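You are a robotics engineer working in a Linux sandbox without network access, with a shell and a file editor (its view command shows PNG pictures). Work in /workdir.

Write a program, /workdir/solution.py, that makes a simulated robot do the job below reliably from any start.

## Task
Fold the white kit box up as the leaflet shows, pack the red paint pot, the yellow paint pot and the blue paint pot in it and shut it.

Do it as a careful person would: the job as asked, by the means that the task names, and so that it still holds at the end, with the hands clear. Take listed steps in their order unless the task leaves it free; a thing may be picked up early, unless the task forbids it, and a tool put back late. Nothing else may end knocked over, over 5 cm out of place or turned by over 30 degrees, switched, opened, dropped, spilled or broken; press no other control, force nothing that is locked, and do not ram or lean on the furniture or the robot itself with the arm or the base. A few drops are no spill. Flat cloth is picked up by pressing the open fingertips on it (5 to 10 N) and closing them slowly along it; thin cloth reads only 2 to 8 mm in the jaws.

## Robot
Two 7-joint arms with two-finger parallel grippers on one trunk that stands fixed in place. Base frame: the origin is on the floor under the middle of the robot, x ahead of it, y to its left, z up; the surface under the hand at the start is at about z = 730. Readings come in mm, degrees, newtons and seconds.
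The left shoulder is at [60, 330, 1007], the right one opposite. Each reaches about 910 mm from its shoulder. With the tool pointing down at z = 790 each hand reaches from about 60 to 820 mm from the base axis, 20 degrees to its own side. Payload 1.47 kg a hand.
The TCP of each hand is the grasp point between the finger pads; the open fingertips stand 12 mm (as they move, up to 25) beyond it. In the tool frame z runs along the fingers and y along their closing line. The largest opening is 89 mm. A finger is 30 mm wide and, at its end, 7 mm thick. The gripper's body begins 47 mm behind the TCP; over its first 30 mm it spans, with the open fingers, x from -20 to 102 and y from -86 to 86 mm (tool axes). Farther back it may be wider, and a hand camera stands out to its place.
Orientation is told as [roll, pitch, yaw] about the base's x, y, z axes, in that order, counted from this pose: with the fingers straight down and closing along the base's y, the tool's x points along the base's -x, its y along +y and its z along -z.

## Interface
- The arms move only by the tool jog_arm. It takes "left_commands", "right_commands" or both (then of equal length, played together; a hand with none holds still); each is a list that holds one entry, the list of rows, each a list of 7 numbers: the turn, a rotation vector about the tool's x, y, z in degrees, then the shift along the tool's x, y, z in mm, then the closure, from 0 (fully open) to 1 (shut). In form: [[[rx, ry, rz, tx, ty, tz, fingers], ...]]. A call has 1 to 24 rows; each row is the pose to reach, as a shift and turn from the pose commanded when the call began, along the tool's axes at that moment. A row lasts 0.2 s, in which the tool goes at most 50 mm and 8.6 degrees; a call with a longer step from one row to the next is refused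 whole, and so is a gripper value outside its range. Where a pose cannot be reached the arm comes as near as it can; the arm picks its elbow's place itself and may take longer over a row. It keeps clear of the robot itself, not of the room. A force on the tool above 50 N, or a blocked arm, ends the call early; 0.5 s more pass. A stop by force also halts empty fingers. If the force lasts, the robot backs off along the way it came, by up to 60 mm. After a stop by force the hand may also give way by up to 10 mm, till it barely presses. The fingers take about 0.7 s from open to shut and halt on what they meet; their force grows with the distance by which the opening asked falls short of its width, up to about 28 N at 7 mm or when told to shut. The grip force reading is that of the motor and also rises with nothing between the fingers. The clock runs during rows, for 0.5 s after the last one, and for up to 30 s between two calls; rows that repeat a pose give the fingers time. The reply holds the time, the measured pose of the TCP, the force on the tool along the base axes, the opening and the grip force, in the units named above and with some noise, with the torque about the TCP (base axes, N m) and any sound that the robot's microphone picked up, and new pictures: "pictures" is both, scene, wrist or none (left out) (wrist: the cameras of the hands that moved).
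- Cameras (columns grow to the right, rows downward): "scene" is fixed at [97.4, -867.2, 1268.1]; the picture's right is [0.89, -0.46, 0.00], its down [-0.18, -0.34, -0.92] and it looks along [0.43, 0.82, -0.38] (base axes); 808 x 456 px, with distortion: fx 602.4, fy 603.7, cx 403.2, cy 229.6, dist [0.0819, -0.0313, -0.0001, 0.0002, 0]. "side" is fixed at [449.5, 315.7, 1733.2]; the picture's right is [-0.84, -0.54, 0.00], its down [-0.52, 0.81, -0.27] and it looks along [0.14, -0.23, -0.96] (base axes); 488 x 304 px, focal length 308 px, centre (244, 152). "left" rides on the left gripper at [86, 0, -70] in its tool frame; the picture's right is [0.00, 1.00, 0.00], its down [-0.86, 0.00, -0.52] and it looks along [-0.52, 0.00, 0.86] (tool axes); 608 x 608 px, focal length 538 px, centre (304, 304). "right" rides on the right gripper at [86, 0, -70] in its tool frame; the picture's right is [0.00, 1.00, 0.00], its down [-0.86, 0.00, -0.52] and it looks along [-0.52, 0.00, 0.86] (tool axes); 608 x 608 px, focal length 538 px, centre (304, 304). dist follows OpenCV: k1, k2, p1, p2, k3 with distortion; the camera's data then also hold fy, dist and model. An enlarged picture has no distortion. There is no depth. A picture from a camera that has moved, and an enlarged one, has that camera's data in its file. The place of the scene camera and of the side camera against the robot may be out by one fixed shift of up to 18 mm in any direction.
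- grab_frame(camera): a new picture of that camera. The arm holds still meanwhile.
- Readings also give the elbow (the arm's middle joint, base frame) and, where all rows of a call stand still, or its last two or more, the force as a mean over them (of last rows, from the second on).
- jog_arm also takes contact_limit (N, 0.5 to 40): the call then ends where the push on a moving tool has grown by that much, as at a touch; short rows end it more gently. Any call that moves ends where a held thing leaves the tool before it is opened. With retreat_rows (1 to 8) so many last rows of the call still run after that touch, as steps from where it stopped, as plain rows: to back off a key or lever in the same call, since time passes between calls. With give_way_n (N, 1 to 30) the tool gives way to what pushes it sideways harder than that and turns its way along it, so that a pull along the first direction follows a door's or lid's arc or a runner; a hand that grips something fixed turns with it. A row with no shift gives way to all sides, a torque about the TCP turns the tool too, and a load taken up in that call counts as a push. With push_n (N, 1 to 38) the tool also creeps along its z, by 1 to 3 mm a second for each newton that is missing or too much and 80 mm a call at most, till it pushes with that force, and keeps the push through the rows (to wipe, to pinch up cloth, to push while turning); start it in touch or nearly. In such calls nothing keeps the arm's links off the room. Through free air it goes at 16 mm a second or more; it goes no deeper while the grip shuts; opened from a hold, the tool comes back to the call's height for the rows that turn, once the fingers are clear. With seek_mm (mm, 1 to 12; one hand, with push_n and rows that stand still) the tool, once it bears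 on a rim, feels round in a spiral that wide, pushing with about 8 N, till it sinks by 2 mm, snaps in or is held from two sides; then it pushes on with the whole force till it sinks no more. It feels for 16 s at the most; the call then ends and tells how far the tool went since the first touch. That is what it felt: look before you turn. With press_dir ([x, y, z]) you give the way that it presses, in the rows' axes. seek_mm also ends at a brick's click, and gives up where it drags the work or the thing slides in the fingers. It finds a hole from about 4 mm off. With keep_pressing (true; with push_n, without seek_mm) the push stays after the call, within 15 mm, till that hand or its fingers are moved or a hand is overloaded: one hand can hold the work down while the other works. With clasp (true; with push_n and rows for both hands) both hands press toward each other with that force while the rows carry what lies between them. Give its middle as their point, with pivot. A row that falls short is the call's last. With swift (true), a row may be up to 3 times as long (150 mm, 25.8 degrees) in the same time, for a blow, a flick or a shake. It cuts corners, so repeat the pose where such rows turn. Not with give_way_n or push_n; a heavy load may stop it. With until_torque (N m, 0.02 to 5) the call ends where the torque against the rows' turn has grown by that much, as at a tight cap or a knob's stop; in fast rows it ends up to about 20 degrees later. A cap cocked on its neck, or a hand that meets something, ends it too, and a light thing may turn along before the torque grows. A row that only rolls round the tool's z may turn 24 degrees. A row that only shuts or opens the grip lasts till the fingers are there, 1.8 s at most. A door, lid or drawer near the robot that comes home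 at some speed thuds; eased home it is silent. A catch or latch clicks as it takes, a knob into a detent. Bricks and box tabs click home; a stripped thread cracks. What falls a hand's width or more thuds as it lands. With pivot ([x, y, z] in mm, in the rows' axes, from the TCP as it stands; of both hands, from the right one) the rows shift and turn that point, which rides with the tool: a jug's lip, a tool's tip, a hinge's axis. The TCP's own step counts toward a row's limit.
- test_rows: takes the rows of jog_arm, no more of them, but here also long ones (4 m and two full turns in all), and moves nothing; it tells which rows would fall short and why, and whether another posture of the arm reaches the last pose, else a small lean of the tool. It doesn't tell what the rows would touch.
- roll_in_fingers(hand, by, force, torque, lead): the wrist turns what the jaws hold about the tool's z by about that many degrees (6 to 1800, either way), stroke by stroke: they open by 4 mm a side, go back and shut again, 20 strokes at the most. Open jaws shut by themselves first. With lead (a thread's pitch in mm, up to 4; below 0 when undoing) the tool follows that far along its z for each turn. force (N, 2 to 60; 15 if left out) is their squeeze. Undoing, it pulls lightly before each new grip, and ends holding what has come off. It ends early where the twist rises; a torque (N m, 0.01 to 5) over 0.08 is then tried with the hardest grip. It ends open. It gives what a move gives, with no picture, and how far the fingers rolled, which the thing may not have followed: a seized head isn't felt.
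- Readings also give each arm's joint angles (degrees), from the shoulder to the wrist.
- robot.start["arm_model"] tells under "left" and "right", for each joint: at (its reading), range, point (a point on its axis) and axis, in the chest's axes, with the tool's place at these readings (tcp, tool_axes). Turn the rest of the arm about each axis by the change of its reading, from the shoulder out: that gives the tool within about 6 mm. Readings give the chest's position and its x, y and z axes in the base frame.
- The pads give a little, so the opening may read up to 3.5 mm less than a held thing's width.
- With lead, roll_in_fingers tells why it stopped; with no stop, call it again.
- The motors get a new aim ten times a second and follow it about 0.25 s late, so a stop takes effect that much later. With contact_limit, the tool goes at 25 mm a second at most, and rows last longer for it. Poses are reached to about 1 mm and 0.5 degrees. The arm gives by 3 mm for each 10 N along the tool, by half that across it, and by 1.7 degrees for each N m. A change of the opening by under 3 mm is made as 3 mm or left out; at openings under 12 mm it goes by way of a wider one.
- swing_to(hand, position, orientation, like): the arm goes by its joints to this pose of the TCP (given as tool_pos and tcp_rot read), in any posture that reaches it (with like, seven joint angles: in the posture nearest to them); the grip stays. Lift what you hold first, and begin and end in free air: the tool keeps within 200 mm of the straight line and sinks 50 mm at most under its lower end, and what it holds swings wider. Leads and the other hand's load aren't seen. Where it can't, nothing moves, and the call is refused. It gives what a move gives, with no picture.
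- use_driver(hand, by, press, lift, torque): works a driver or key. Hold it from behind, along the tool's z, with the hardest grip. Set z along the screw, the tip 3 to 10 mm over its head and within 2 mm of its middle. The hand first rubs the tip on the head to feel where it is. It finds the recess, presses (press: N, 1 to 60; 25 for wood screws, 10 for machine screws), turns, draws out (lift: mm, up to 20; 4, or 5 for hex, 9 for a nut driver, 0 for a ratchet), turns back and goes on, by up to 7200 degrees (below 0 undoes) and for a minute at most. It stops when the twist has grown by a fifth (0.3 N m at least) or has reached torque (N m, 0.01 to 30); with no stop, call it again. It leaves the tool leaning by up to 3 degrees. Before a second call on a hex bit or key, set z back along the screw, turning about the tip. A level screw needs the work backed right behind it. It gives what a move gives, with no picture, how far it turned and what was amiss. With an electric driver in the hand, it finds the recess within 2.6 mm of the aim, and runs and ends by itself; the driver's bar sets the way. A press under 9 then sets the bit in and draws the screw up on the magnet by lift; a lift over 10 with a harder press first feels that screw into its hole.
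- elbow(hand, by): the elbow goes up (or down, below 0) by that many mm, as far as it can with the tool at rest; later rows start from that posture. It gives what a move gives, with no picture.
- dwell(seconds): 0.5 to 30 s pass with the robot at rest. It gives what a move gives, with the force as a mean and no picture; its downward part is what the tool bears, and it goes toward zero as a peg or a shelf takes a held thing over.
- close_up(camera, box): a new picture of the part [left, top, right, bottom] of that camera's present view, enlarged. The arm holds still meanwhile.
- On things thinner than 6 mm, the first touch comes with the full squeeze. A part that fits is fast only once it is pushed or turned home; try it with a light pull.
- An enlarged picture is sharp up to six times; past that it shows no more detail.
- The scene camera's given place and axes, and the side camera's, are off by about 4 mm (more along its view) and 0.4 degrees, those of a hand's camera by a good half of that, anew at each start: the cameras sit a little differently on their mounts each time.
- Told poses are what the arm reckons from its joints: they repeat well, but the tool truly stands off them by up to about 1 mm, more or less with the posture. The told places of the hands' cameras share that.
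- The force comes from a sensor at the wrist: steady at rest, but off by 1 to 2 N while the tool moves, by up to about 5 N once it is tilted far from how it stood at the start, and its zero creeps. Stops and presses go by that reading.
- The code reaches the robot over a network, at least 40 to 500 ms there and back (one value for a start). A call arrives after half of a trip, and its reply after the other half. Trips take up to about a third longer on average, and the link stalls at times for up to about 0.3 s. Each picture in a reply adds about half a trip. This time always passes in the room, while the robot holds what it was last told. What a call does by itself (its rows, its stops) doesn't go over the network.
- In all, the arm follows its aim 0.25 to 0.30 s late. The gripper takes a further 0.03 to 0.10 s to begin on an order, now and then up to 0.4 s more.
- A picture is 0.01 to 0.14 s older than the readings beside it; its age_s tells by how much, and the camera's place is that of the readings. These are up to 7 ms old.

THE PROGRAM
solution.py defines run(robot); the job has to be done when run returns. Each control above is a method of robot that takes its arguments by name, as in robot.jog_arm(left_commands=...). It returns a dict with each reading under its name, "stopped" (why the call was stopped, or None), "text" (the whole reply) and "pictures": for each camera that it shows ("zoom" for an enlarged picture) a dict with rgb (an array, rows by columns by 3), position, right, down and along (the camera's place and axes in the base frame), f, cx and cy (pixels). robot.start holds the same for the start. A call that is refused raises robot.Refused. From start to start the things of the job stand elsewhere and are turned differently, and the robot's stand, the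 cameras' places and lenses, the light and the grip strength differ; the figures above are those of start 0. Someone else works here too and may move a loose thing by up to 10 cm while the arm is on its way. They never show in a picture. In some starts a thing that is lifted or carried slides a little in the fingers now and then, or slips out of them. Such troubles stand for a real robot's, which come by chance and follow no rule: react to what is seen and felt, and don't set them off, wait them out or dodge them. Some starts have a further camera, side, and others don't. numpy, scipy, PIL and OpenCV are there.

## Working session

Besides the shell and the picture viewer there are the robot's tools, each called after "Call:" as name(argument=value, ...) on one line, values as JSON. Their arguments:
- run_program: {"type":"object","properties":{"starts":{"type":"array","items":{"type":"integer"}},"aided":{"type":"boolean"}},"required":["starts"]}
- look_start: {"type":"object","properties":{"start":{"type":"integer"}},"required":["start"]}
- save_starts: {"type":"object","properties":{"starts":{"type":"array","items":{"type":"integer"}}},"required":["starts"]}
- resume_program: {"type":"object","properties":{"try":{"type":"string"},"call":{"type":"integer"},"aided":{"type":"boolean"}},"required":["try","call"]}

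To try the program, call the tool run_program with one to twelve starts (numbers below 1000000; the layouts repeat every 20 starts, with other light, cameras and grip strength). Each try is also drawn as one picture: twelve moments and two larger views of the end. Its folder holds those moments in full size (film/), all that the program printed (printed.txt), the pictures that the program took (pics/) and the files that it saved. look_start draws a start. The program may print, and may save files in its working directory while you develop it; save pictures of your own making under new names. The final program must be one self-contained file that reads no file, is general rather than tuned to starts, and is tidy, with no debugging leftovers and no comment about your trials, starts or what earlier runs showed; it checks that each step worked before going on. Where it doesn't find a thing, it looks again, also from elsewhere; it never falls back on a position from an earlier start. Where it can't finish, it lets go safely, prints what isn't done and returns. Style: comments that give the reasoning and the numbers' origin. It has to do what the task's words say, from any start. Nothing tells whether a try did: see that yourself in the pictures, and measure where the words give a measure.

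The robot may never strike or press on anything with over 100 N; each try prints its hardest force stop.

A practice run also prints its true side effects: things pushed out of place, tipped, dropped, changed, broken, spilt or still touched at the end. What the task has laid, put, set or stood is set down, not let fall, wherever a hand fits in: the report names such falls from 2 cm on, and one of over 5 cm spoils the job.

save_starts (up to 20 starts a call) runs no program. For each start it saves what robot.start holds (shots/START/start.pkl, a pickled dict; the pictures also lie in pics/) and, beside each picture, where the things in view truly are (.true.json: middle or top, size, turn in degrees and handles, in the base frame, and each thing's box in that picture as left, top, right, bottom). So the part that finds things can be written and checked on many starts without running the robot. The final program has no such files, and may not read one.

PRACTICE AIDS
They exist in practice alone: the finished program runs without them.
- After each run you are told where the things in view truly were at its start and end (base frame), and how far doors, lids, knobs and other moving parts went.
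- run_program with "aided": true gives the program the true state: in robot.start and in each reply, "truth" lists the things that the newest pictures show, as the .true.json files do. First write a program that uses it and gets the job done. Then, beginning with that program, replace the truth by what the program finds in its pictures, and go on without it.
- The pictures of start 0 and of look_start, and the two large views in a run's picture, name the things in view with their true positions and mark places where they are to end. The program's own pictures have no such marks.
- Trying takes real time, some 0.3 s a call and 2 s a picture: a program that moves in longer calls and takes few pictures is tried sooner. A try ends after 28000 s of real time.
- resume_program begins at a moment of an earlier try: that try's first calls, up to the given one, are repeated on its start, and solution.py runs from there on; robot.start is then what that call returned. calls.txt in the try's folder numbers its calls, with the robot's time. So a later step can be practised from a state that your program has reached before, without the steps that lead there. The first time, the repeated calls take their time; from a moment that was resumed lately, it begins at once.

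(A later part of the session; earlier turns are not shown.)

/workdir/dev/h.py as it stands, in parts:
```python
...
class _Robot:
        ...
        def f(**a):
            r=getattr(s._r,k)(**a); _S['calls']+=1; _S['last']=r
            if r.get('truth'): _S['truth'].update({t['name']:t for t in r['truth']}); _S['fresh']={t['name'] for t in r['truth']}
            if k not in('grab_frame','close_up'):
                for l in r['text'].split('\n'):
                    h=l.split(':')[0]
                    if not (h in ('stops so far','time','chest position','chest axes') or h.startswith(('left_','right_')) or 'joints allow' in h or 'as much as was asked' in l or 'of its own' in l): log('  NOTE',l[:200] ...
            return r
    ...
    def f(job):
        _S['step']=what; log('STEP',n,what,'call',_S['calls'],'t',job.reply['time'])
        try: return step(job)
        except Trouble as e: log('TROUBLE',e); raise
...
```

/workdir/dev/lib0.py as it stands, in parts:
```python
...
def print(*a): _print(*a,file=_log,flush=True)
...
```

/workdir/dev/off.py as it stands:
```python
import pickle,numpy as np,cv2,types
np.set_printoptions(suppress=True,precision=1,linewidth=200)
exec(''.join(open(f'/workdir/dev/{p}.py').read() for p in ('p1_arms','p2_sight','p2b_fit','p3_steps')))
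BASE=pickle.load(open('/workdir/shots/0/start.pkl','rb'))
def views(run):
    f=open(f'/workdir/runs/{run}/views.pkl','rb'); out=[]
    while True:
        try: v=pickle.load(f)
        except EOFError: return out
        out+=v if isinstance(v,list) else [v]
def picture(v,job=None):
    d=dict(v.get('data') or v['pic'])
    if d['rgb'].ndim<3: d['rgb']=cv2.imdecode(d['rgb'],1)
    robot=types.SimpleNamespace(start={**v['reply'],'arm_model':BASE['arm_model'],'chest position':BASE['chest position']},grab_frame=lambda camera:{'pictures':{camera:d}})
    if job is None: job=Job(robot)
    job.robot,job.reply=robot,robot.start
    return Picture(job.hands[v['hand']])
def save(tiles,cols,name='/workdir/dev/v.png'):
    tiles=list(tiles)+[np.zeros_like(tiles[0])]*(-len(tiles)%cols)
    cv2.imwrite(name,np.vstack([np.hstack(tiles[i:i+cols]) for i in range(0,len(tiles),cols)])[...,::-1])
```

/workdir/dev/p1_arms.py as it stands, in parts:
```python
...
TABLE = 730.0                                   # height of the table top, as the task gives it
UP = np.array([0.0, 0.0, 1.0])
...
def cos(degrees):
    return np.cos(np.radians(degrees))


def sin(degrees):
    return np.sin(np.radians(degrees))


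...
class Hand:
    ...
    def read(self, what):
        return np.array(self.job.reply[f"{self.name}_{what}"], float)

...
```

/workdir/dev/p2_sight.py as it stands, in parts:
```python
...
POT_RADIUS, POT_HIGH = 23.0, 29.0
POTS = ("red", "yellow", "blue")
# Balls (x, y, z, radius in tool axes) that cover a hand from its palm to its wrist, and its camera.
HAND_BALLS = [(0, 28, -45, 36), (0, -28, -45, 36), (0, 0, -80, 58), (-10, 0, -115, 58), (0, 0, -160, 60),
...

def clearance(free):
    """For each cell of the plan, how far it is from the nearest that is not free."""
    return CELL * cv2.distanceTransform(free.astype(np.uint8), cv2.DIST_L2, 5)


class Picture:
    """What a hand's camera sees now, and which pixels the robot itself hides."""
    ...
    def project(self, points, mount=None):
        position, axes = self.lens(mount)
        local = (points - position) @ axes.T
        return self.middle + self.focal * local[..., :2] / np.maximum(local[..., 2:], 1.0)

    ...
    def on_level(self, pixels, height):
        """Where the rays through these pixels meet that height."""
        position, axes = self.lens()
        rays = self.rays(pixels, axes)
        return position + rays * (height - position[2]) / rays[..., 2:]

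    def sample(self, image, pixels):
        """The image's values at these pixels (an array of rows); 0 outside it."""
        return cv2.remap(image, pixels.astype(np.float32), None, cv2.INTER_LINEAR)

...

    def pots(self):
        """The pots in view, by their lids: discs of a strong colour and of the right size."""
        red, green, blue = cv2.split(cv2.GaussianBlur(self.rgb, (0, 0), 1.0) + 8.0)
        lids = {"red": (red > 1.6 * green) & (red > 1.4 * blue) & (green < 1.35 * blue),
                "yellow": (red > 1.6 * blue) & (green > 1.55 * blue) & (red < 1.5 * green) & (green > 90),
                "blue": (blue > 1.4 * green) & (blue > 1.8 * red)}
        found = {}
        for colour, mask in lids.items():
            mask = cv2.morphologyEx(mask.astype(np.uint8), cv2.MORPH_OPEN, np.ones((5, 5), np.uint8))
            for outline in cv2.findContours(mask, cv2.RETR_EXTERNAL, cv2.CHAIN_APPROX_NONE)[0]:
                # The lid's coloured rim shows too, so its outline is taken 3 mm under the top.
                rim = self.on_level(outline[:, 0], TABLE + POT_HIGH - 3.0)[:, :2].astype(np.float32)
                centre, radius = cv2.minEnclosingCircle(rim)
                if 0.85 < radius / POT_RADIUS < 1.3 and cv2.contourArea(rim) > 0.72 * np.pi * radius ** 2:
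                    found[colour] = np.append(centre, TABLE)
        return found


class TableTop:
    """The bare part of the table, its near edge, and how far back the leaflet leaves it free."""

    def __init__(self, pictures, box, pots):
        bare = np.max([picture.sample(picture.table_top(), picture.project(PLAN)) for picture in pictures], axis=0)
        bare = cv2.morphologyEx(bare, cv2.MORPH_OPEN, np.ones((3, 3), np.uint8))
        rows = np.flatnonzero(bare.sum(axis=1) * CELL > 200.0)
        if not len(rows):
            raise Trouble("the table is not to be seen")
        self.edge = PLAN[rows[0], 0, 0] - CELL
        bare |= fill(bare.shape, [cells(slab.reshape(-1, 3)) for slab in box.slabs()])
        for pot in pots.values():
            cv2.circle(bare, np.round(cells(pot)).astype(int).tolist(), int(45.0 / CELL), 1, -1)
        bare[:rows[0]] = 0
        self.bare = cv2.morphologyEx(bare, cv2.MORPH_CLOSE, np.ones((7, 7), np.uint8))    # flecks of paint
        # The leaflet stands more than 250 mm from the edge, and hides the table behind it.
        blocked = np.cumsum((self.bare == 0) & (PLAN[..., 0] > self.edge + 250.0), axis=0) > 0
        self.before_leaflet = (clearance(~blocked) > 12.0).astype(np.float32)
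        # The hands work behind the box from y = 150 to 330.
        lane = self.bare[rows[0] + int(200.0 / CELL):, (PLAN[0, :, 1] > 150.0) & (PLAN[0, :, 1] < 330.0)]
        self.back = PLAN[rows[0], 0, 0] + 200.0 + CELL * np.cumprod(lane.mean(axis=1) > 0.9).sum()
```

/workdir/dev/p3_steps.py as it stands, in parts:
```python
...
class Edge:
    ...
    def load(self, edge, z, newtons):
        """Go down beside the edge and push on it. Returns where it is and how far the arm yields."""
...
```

View /workdir/dev/v.png

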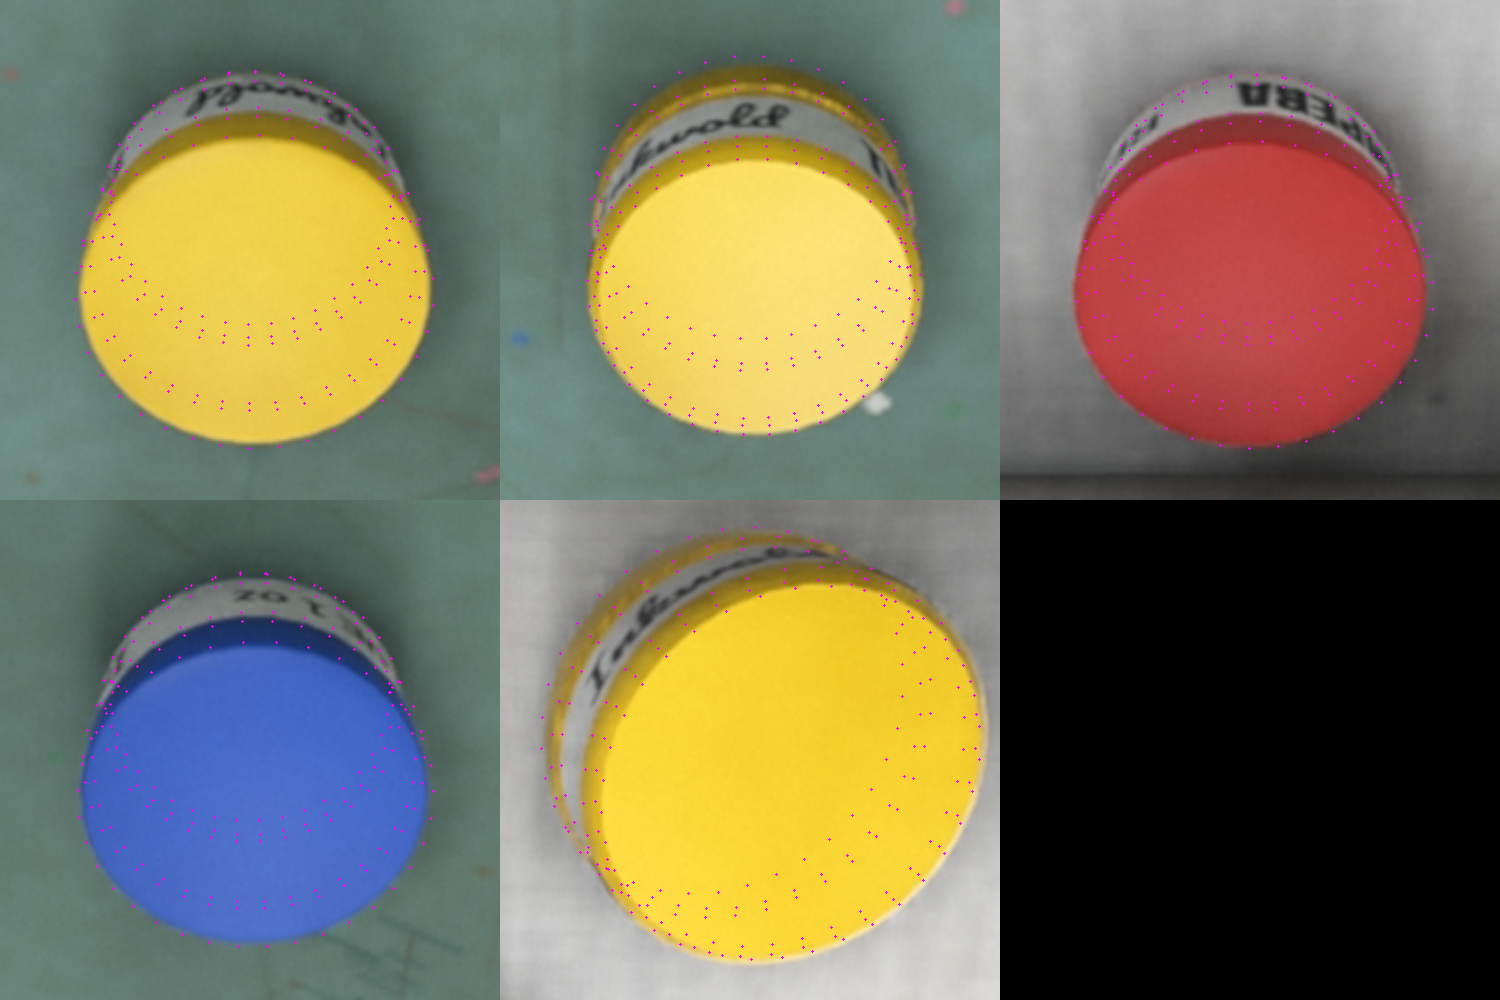

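```bash
cd /workdir/dev; cp p2_sight.py p2_sight.bak049; cp p3_steps.py p3_steps.bak049; cat > t11.py <<'E'
from off import *
import glob,sys,time,os
POT_PARTS = ((-14.5, -10.5, 20.0, 1), (-10.5, 5.5, 21.8, 0), (5.5, 14.5, POT_RADIUS, 1))
def draw_pot(self, middle, lid):
    ring = np.array([(cos(t), sin(t), 0.0) for t in range(0, 360, 15)]) @ Rotation.align_vectors([lid], [UP])[0].as_matrix().T
    drawn = np.zeros_like(self.seen)
    for low, high, radius, coloured in POT_PARTS[::1 if (self.position - middle) @ lid > 0 else -1]:
        outline = self.project(middle + np.r_[low * lid + radius * ring, high * lid + radius * ring])
        cv2.fillConvexPoly(drawn, cv2.convexHull(np.round(outline * 16).astype(np.int32)), coloured, shift=4)
    return drawn & self.seen
def fit_pot(self, mask):
    def centroid(image):
        m = cv2.moments(image)
        return np.array([m["m10"], m["m01"]]) / max(m["m00"], 1.0)
    fits = []; c=centroid(mask)
    for lid in [UP, -UP] + [np.array([cos(t), sin(t), 0.0]) for t in range(0, 360, 15)]:
        height = TABLE + (POT_HIGH / 2 if lid[2] else POT_RADIUS)
        middle = seen_at = self.on_level(c, height)
        for _ in range(2):
            middle = middle + seen_at - self.on_level(centroid(draw_pot(self, middle, lid)), height)
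        drawn = draw_pot(self, middle, lid)
        fits.append(((drawn & mask).sum() / (drawn | mask).sum(), np.append(middle[:2], TABLE), lid))
    return fits
def masks(self):
    red, green, blue = cv2.split(cv2.GaussianBlur(self.rgb, (0, 0), 1.0) + 8.0)
    return {"red": (red > 1.6 * green) & (red > 1.4 * blue) & (green < 1.35 * blue),
                "yellow": (red > 1.6 * blue) & (green > 1.55 * blue) & (red < 1.5 * green) & (green > 90),
                "blue": (blue > 1.4 * green) & (blue > 1.8 * red)}
def blobs(self,mask):
    mask=mask.astype(np.uint8)&self.seen
    core=cv2.morphologyEx(mask, cv2.MORPH_OPEN, np.ones((5, 5), np.uint8))
    n,lab,st,cen=cv2.connectedComponentsWithStats(core)
    if n<2: return None
    k=1+st[1:,4].argmax()
    spots=self.on_level(np.mgrid[:608,:608].T,TABLE+POT_HIGH)
    return mask&(np.linalg.norm(spots-self.on_level(cen[k],TABLE+POT_HIGH),axis=2)<45)
if __name__=='__main__':
  for run in sys.argv[1:]:
    for v in views(run):
        if not v.get('pots') or not any(k in v['who'] for k in('hover_over','find_pots','pack<','count_pots<')) or v['who'].startswith('look'): continue
        p=picture(v); p.hand.mount=v['mount']; old=p.pots()
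        for c,m in masks(p).items():
            b=blobs(p,m)
            if b is None:
                if c in old: print(run,v['call'],c,'NOBLOB')
                continue
            t=time.time(); F=fit_pot(p,b); L=max(f[0] for f in F[2:]); tr=np.array(v['pots'].get(c,[0,0,0]))
            print(run,v['call'],v['who'].split('<')[0],c,f'{F[0][0]:.2f} {F[1][0]:.2f} {L:.2f}',f'{np.hypot(*(F[0][1]-tr)[:2]):.1f}',f'{np.hypot(*(old[c]-tr)[:2]):.1f}' if c in old else 'none',f'{time.time()-t:.2f}')
E
nproc; ls ../runs | grep -E "^04[4-8]" | tr '\n' ' '; python3 t11.py 048_start42
```

```text
2
044_start20 044_start22 044_start23 044_start24 044_start26 044_start30 044_start33 044_start34 044_start35 044_start36 044_start37 044_start38 045_start22 046_start22 047_start40 047_start41 047_start42 047_start43 047_start44 047_start45 047_start46 047_start47 047_start48 047_start49 047_start51 047_start56 048_start42 048_start44 048_start48 048_start50 048_start52 048_start53 048_start54 048_start55 048_start57 048_start58 048_start59 048_start42 19 overlook red 0.95 0.80 0.41 1.1 1.2 0.04
048_start42 19 overlook yellow 0.97 0.75 0.44 0.3 0.6 0.04
048_start42 19 overlook blue 0.98 0.83 0.35 0.3 0.4 0.04
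048_start42 21 overlook red 0.95 0.80 0.41 1.1 1.2 0.04
048_start42 21 overlook yellow 0.97 0.75 0.44 0.0 0.6 0.04
048_start42 21 overlook blue 0.97 0.83 0.35 0.2 0.3 0.04
048_start42 23 hover_over red 0.92 0.54 0.85 1.9 none 0.04
048_start42 23 hover_over yellow 0.96 0.68 0.68 0.3 0.4 0.04
048_start42 23 hover_over blue 0.50 0.44 0.88 17.1 none 0.04
048_start42 37 overlook red 0.94 0.79 0.41 0.6 0.6 0.04
048_start42 37 overlook yellow 0.96 0.73 0.48 0.5 0.9 0.04
048_start42 37 overlook blue 0.97 0.83 0.35 0.3 0.4 0.04
048_start42 70 overlook red 0.94 0.79 0.41 0.9 0.9 0.04
048_start42 70 overlook yellow 0.96 0.72 0.49 0.7 1.2 0.04
048_start42 70 overlook blue 0.97 0.83 0.35 0.3 0.1 0.04
048_start42 167 overlook red 0.94 0.80 0.41 0.7 0.7 0.04
048_start42 167 overlook yellow 0.97 0.73 0.48 0.7 1.0 0.04
048_start42 167 overlook blue 0.98 0.83 0.34 0.3 0.3 0.04
048_start42 222 overlook red 0.94 0.79 0.42 0.9 0.9 0.04
048_start42 222 overlook yellow 0.97 0.72 0.49 0.9 1.2 0.04
048_start42 222 overlook blue 0.97 0.84 0.35 0.4 0.4 0.04
048_start42 336 hover_over red 0.95 0.68 0.68 1.3 1.1 0.04
048_start42 336 hover_over yellow 0.91 0.86 0.47 3.6 none 0.04
048_start42 336 hover_over blue 0.92 0.51 0.88 0.7 1.8 0.04
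048_start42 349 pack red 0.99 0.66 0.68 2.7 2.5 0.04
048_start42 351 hover_over yellow 0.97 0.67 0.69 1.3 0.9 0.04
048_start42 351 hover_over blue 0.80 0.39 0.89 5.2 4.8 0.04
048_start42 364 pack red 0.93 0.49 0.90 4.7 2.6 0.04
048_start42 364 pack yellow 0.97 0.66 0.70 2.1 1.7 0.04
048_start42 366 hover_over red 0.00 0.00 0.01 320.3 none 0.04
048_start42 366 hover_over blue 0.95 0.68 0.71 0.8 1.0 0.04
048_start42 379 pack red 0.96 0.56 0.93 3.3 2.0 0.04
048_start42 379 pack yellow 0.98 0.71 0.58 1.2 1.1 0.04
048_start42 379 pack blue 0.95 0.68 0.71 1.9 1.3 0.04
048_start42 383 count_pots red 0.95 0.75 0.46 1.0 0.7 0.04
048_start42 383 count_pots yellow 0.97 0.74 0.46 0.4 0.3 0.04
048_start42 383 count_pots blue 0.93 0.73 0.55 0.7 0.4 0.04
```

```bash
cd /workdir/dev; python3 - <<'E'
s=open('p2_sight.py').read()
a=s.index('    def pots(self):'); b=s.index('class TableTop')
new='''    def draw_pot(self, middle, lid):
        """The coloured parts of a pot as they would show, and the share of its outline that is in view."""
        across = np.cross(lid, UP) if abs(lid[2]) < 0.5 else np.array([1.0, 0.0, 0.0])
        angles = np.arange(0.0, 360.0, 15.0)
        ring = np.outer(cos(angles), across) + np.outer(sin(angles), np.cross(lid, across))
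        drawn, shares = np.zeros_like(self.seen), []
        for low, high, radius, coloured in POT_PARTS[::1 if (self.position - middle) @ lid > 0 else -1]:
            outline = self.project(middle + np.r_[low * lid + radius * ring, high * lid + radius * ring])
            cv2.fillConvexPoly(drawn, cv2.convexHull(np.round(outline * 16).astype(np.int32)), coloured, shift=4)
            shares.append(self.sample(self.seen, outline[None]).mean())
        return drawn & self.seen, np.mean(shares)

    def fit_pot(self, mask):
        """The pot, standing, upside down or lying, that best covers this mask: (overlap, spot, lid)."""
        fits = []
        for lid in [UP, -UP] + [np.array([cos(t), sin(t), 0.0]) for t in range(0, 360, 10)]:
            height = TABLE + (POT_HIGH / 2 if lid[2] else POT_RADIUS)
            middle = shown = self.on_level(centroid(mask), height)
            for _ in range(2):
                middle = middle + shown - self.on_level(centroid(self.draw_pot(middle, lid)[0]), height)
            drawn, in_view = self.draw_pot(middle, lid)
            # A lid that a wall hides in part looks like a lying pot's, so lying has to fit clearly better.
            overlap = (drawn & mask).sum() / (drawn | mask).sum() - (0.0 if lid[2] else 0.1)
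            fits.append((overlap if in_view > 0.7 else 0.0, np.append(middle[:2], TABLE), lid))
        return max(fits, key=lambda fit: fit[0])

    def pots(self):
        """The pots in view, by their strong colours. colour: (the spot under it, the way its lid faces)."""
        red, green, blue = cv2.split(cv2.GaussianBlur(self.rgb, (0, 0), 1.0) + 8.0)
        paints = {"red": (red > 1.6 * green) & (red > 1.4 * blue) & (green < 1.35 * blue),
                  "yellow": (red > 1.6 * blue) & (green > 1.55 * blue) & (red < 1.5 * green),
                  "blue": (blue > 1.4 * green) & (blue > 1.8 * red)}
        found = {}
        for colour, paint in paints.items():
            paint, fits = paint.astype(np.uint8) & self.seen, []
            _, _, stats, middles = cv2.connectedComponentsWithStats(paint)
            for area, middle in zip(stats[1:, cv2.CC_STAT_AREA], middles[1:]):
                scale = self.focal / np.linalg.norm(self.on_level(middle, TABLE + POT_HIGH) - self.position)
                if area > 250.0 * scale ** 2:       # flecks of paint are smaller than the side of a lid
                    near = cv2.circle(np.zeros_like(paint), middle.astype(int).tolist(), int(42.0 * scale), 1, -1)
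                    fits.append(self.fit_pot(paint & near))
            overlap, spot, lid = max(fits, key=lambda fit: fit[0], default=(0.0, None, None))
            if overlap > 0.6:
                found[colour] = spot, lid
        return found


'''
s=s[:a]+new+s[b:]
s=s.replace('''POTS = ("red", "yellow", "blue")
''','''# Foot, label and lid: their ends along the axis from the pot's middle, their radius, and whether they are coloured.
POT_PARTS = ((-14.5, -10.5, 20.0, 1), (-10.5, 5.5, 21.8, 0), (5.5, 14.5, POT_RADIUS, 1))
POTS = ("red", "yellow", "blue")
''')
s=s.replace('''def clearance(free):''','''def centroid(mask):
    moments = cv2.moments(mask)
    return np.array([moments["m10"], moments["m01"]]) / max(moments["m00"], 1.0)


def clearance(free):''')
open('p2_sight.py','w').write(s)
E
cat > t12.py <<'E'
from off import *
import sys,time
src=open('/workdir/dev/p2_sight.bak049').read(); a=src.index('    def pots(self):'); b=src.index('class TableTop')
exec('class Old:\n'+src[a:b]); 
best=[]
f0=Picture.fit_pot
def fp(s,m): r=f0(s,m); best.append(r); return r
Picture.fit_pot=fp
for run in sys.argv[1:]:
    for v in views(run):
        if not v.get('pots') or v['who'].startswith('look'): continue
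        p=picture(v); p.hand.mount=v['mount']; old=Old.pots(p); best.clear(); t=time.time(); new=p.pots(); t=time.time()-t
        for c in POTS:
            if c not in old and c not in new: continue
            tr=np.array(v['pots'].get(c,[0,0,0])); 
            ov=[r[0] for r in best if c in new and r[1] is new[c][0]]
            print(run,v['call'],v['who'].split('<')[0],c,f'{ov[0]:.2f}' if ov else 0,int(new[c][1][2]) if c in new else 'x',f'{np.hypot(*(new[c][0]-tr)[:2]):.1f}' if c in new else 'none',f'{np.hypot(*(old[c]-tr)[:2]):.1f}' if c in old else 'none',f'{t:.2f}',len(best))
E
python3 t12.py $(ls ../runs | grep -E "^04[489]" ) > /tmp/t12.txt; wc -l /tmp/t12.txt; awk '$6!=1 || $7>4 || $5<0.85' /tmp/t12.txt | head -70; awk '{print $9}' /tmp/t12.txt | sort -n | tail -1
```

```text
1006 /tmp/t12.txt
044_start22 16 calibrate yellow 0.98 1 4.9 4.4 0.06 1
044_start22 393 hover_over blue 0.79 1 5.7 4.8 0.12 2
044_start23 6 overlook red 0.98 1 4.4 4.3 0.18 3
044_start23 6 overlook yellow 0.98 1 4.7 4.8 0.18 3
044_start23 6 overlook blue 0.93 1 4.4 4.5 0.18 3
044_start23 16 calibrate red 0 x none 2.8 0.06 1
044_start23 18 overlook red 0.96 1 4.3 4.3 0.18 3
044_start23 18 overlook yellow 0.97 1 4.9 5.0 0.18 3
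044_start23 18 overlook blue 0.93 1 4.5 4.4 0.18 3
044_start24 6 overlook red 0.94 1 4.4 4.4 0.19 3
044_start24 6 overlook yellow 0.98 1 4.4 4.4 0.19 3
044_start24 6 overlook blue 0.94 1 6.1 5.4 0.19 3
044_start24 18 overlook red 0.94 1 4.5 4.3 0.18 3
044_start24 18 overlook yellow 0.97 1 4.6 4.5 0.18 3
044_start24 18 overlook blue 0.93 1 6.4 5.6 0.18 3
044_start24 315 hover_over blue 0.65 1 5.7 none 0.19 3
044_start24 330 hover_over blue 0.62 0 9.7 none 0.12 2
044_start24 338 hover_over blue 0.61 0 9.4 none 0.12 2
044_start24 353 pack red 0.93 1 4.8 2.6 0.12 2
044_start26 4 overlook yellow 0.96 1 7.6 6.6 0.12 2
044_start26 4 overlook blue 0.92 1 6.6 none 0.12 2
044_start26 6 overlook yellow 0.97 1 4.2 3.5 0.18 3
044_start26 12 overlook yellow 0.97 1 7.6 6.4 0.13 2
044_start26 16 calibrate yellow 0.98 1 4.6 4.3 0.12 2
044_start26 18 overlook yellow 0.98 1 4.1 3.9 0.18 3
044_start30 6 overlook yellow 0.98 1 4.8 4.9 0.19 3
044_start30 18 overlook yellow 0.98 1 5.1 5.0 0.18 3
044_start30 18 overlook blue 0.95 1 4.3 4.3 0.18 3
044_start34 6 overlook red 0.92 1 4.3 4.3 0.18 3
044_start34 6 overlook yellow 0.97 1 4.6 4.7 0.18 3
044_start34 6 overlook blue 0.95 1 4.2 4.1 0.18 3
044_start34 16 calibrate blue 0.97 1 6.0 3.9 0.06 1
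044_start34 18 overlook red 0.92 1 4.7 4.7 0.18 3
044_start34 18 overlook yellow 0.97 1 5.2 5.2 0.18 3
044_start34 18 overlook blue 0.95 1 4.4 4.4 0.18 3
044_start34 365 pack red 0.93 1 4.9 2.9 0.12 2
044_start34 380 pack red 0.96 1 4.1 2.8 0.17 3
044_start35 16 calibrate blue 0.96 1 4.3 3.9 0.12 2
044_start36 50 hover_over blue 0.78 1 4.1 none 0.18 3
044_start36 339 hover_over blue 0.81 1 3.9 5.2 0.18 3
044_start37 6 overlook red 0.98 1 4.7 4.6 0.18 3
044_start37 6 overlook blue 0.94 1 5.8 5.3 0.18 3
044_start37 18 overlook red 0.97 1 4.4 4.5 0.17 3
044_start37 18 overlook blue 0.94 1 5.4 4.9 0.17 3
044_start37 338 pack red 0.93 1 4.8 2.7 0.12 2
048_start42 6 overlook red 0.93 1 7.0 6.8 0.17 3
048_start42 6 overlook yellow 0.98 1 6.5 6.8 0.17 3
048_start42 6 overlook blue 0.97 1 5.8 5.9 0.17 3
048_start42 18 overlook red 0.93 1 7.0 6.8 0.17 3
048_start42 18 overlook yellow 0.97 1 6.6 6.9 0.17 3
048_start42 18 overlook blue 0.96 1 6.0 6.1 0.17 3
048_start42 351 hover_over blue 0.80 1 5.2 4.8 0.12 2
048_start42 364 pack red 0.93 1 4.7 2.6 0.12 2
048_start44 338 hover_over blue 0.64 1 6.9 none 0.17 3
048_start44 353 hover_over blue 0.61 0 11.2 none 0.11 2
048_start44 366 pack red 0.94 1 4.8 2.8 0.11 2
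048_start48 14 calibrate blue 0.91 1 4.3 4.7 0.06 1
048_start48 338 pack red 0.94 1 4.3 2.6 0.12 2
048_start50 6 overlook red 0.96 1 4.1 4.2 0.17 3
048_start50 6 overlook blue 0.95 1 4.2 4.2 0.17 3
048_start52 6 overlook red 0.94 1 6.0 6.1 0.17 3
048_start52 6 overlook yellow 0.98 1 6.2 6.0 0.17 3
048_start52 6 overlook blue 0.97 1 4.5 4.5 0.17 3
048_start52 14 calibrate red 0.97 1 5.0 4.8 0.06 1
048_start52 18 overlook red 0.94 1 6.1 6.1 0.17 3
048_start52 18 overlook yellow 0.98 1 6.4 6.1 0.17 3
048_start52 18 overlook blue 0.96 1 4.7 4.8 0.17 3
048_start52 326 hover_over blue 0.73 1 1.6 none 0.12 2
048_start54 16 calibrate blue 0.98 1 5.0 4.3 0.06 1
048_start55 6 overlook red 0.92 1 5.2 4.6 0.17 3
0.19
```

```bash
cd /workdir/dev; awk '$6!=1 || $5<0.85' /tmp/t12.txt; cat > t13.py <<'E'
from off import *
import sys
T=[]
for a in sys.argv[1:]:
    run,call=a.split(':')
    for v in views(run):
        if v['call']==int(call):
            p=picture(v); p.hand.mount=v['mount']; M=[]
            f0=Picture.fit_pot
            def fp(m): r=f0(p,m); M.append((m,r)); return r
            p.fit_pot=fp; p.pots(); im=p.rgb.astype(np.uint8).copy()
            for m,r in M:
                cv2.drawContours(im,cv2.findContours(m,cv2.RETR_LIST,cv2.CHAIN_APPROX_NONE)[0],-1,(255,255,255),1)
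                d=p.draw_pot(r[1]+UP*(14.5 if r[2][2] else 23),r[2])[0]
                cv2.drawContours(im,cv2.findContours(d,cv2.RETR_LIST,cv2.CHAIN_APPROX_NONE)[0],-1,(255,0,255),1)
                cv2.putText(im,f'{r[0]:.2f} {r[2].round(1)}',np.clip(centroid(m).astype(int)-[60,0],10,470).tolist(),0,0.5,(0,0,0),1)
            T.append(im)
save(T,3)
E
python3 t13.py 044_start24:330 048_start44:353 044_start22:393 048_start42:351 044_start36:50 048_start52:326
```

```text
044_start22 393 hover_over blue 0.79 1 5.7 4.8 0.12 2
044_start23 16 calibrate red 0 x none 2.8 0.06 1
044_start24 315 hover_over blue 0.65 1 5.7 none 0.19 3
044_start24 330 hover_over blue 0.62 0 9.7 none 0.12 2
044_start24 338 hover_over blue 0.61 0 9.4 none 0.12 2
044_start36 50 hover_over blue 0.78 1 4.1 none 0.18 3
044_start36 339 hover_over blue 0.81 1 3.9 5.2 0.18 3
048_start42 351 hover_over blue 0.80 1 5.2 4.8 0.12 2
048_start44 338 hover_over blue 0.64 1 6.9 none 0.17 3
048_start44 353 hover_over blue 0.61 0 11.2 none 0.11 2
048_start52 326 hover_over blue 0.73 1 1.6 none 0.12 2
048_start57 345 hover_over blue 0.75 1 5.6 none 0.12 2
048_start59 23 hover_over blue 0.64 0 7.3 none 0.12 2
048_start59 69 overlook blue 0 x none 3.0 0.06 1
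048_start59 343 pack blue 0 x none 4.1 0.12 2
```

View /workdir/dev/v.png

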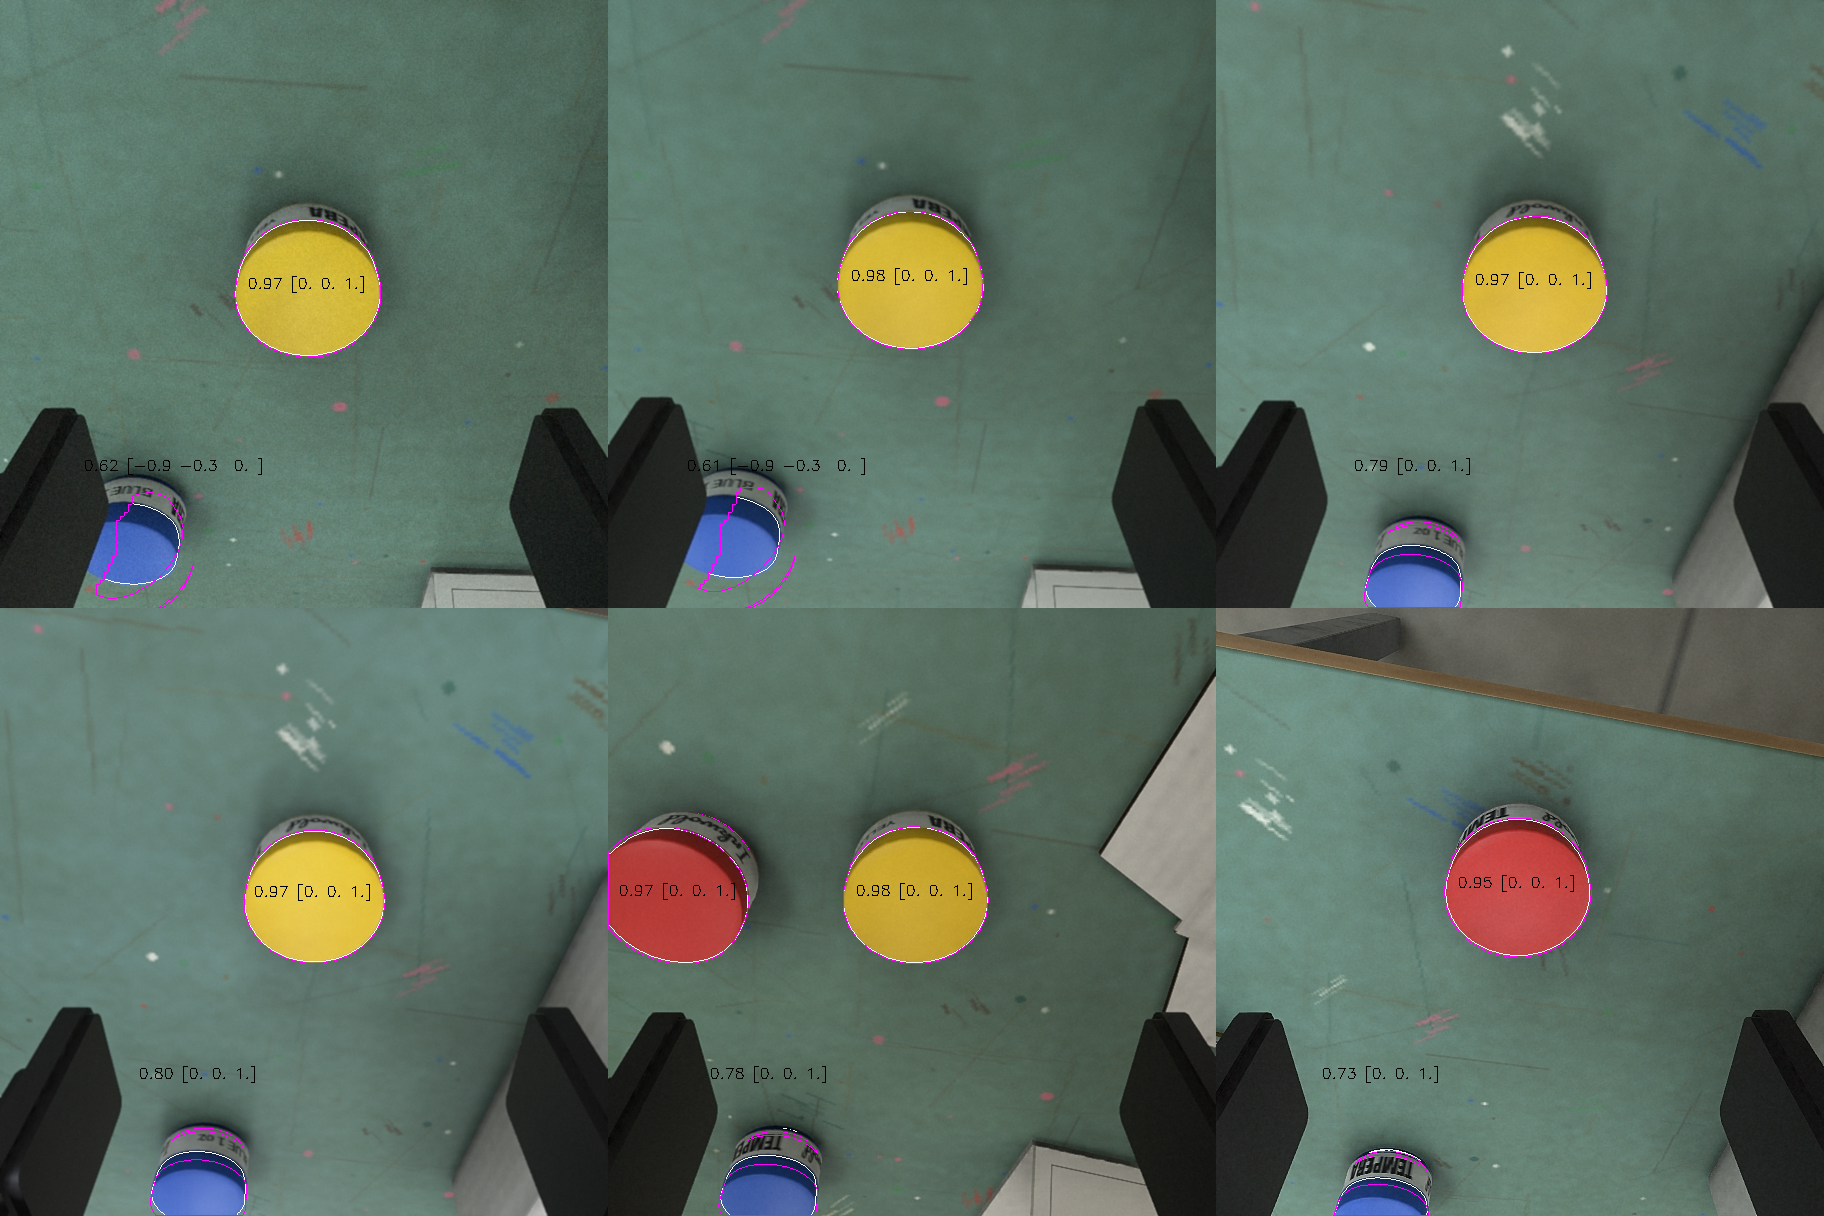

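```bash
cd /workdir/dev; python3 - <<'E'
import pickle,glob,numpy as np
for f in sorted(glob.glob('../runs/04[489]_*/state3.pkl')):
    st=pickle.load(open(f,'rb')); b=st['table']['bare']; r=int((st['table']['edge']-150)/3)+30
    c=np.flatnonzero(b[r]); print(f[8:19],st['table']['edge'],st['table']['back'],-570+3*c.min(),-570+3*c.max(),st['box'][2])
E
```

```text
044_start20 453.0 860.0 -381 642 1
044_start22 252.0 650.0 -333 645 1
044_start23 402.0 788.0 -432 648 1
044_start24 405.0 800.0 -432 651 1
044_start26 453.0 851.0 -282 648 1
044_start30 303.0 704.0 -429 651 1
044_start33 303.0 644.0 -429 651 1
044_start34 354.0 755.0 -432 651 1
044_start35 405.0 800.0 -333 654 1
044_start36 354.0 707.0 -333 642 -1
044_start37 456.0 824.0 -432 651 1
044_start38 354.0 731.0 -429 651 1
048_start42 252.0 650.0 -330 645 1
048_start44 402.0 797.0 -432 642 1
048_start48 252.0 644.0 -429 651 1
048_start50 303.0 701.0 -429 651 1
048_start52 303.0 695.0 -432 651 1
048_start53 303.0 644.0 -432 648 1
048_start54 351.0 752.0 -432 645 1
048_start55 405.0 800.0 -330 651 1
048_start57 453.0 821.0 -429 651 1
048_start58 351.0 728.0 -432 654 1
048_start59 402.0 785.0 -333 642 1
049_start33 300.0 641.0 -432 654 1
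049_start35 402.0 800.0 -333 651 1
049_start42 252.0 650.0 -330 645 1
049_start44 402.0 791.0 -432 642 1
049_start48 252.0 644.0 -429 654 1
049_start50 303.0 701.0 -432 651 1
049_start53 303.0 644.0 -432 648 1
049_start57 453.0 821.0 -429 651 1
```

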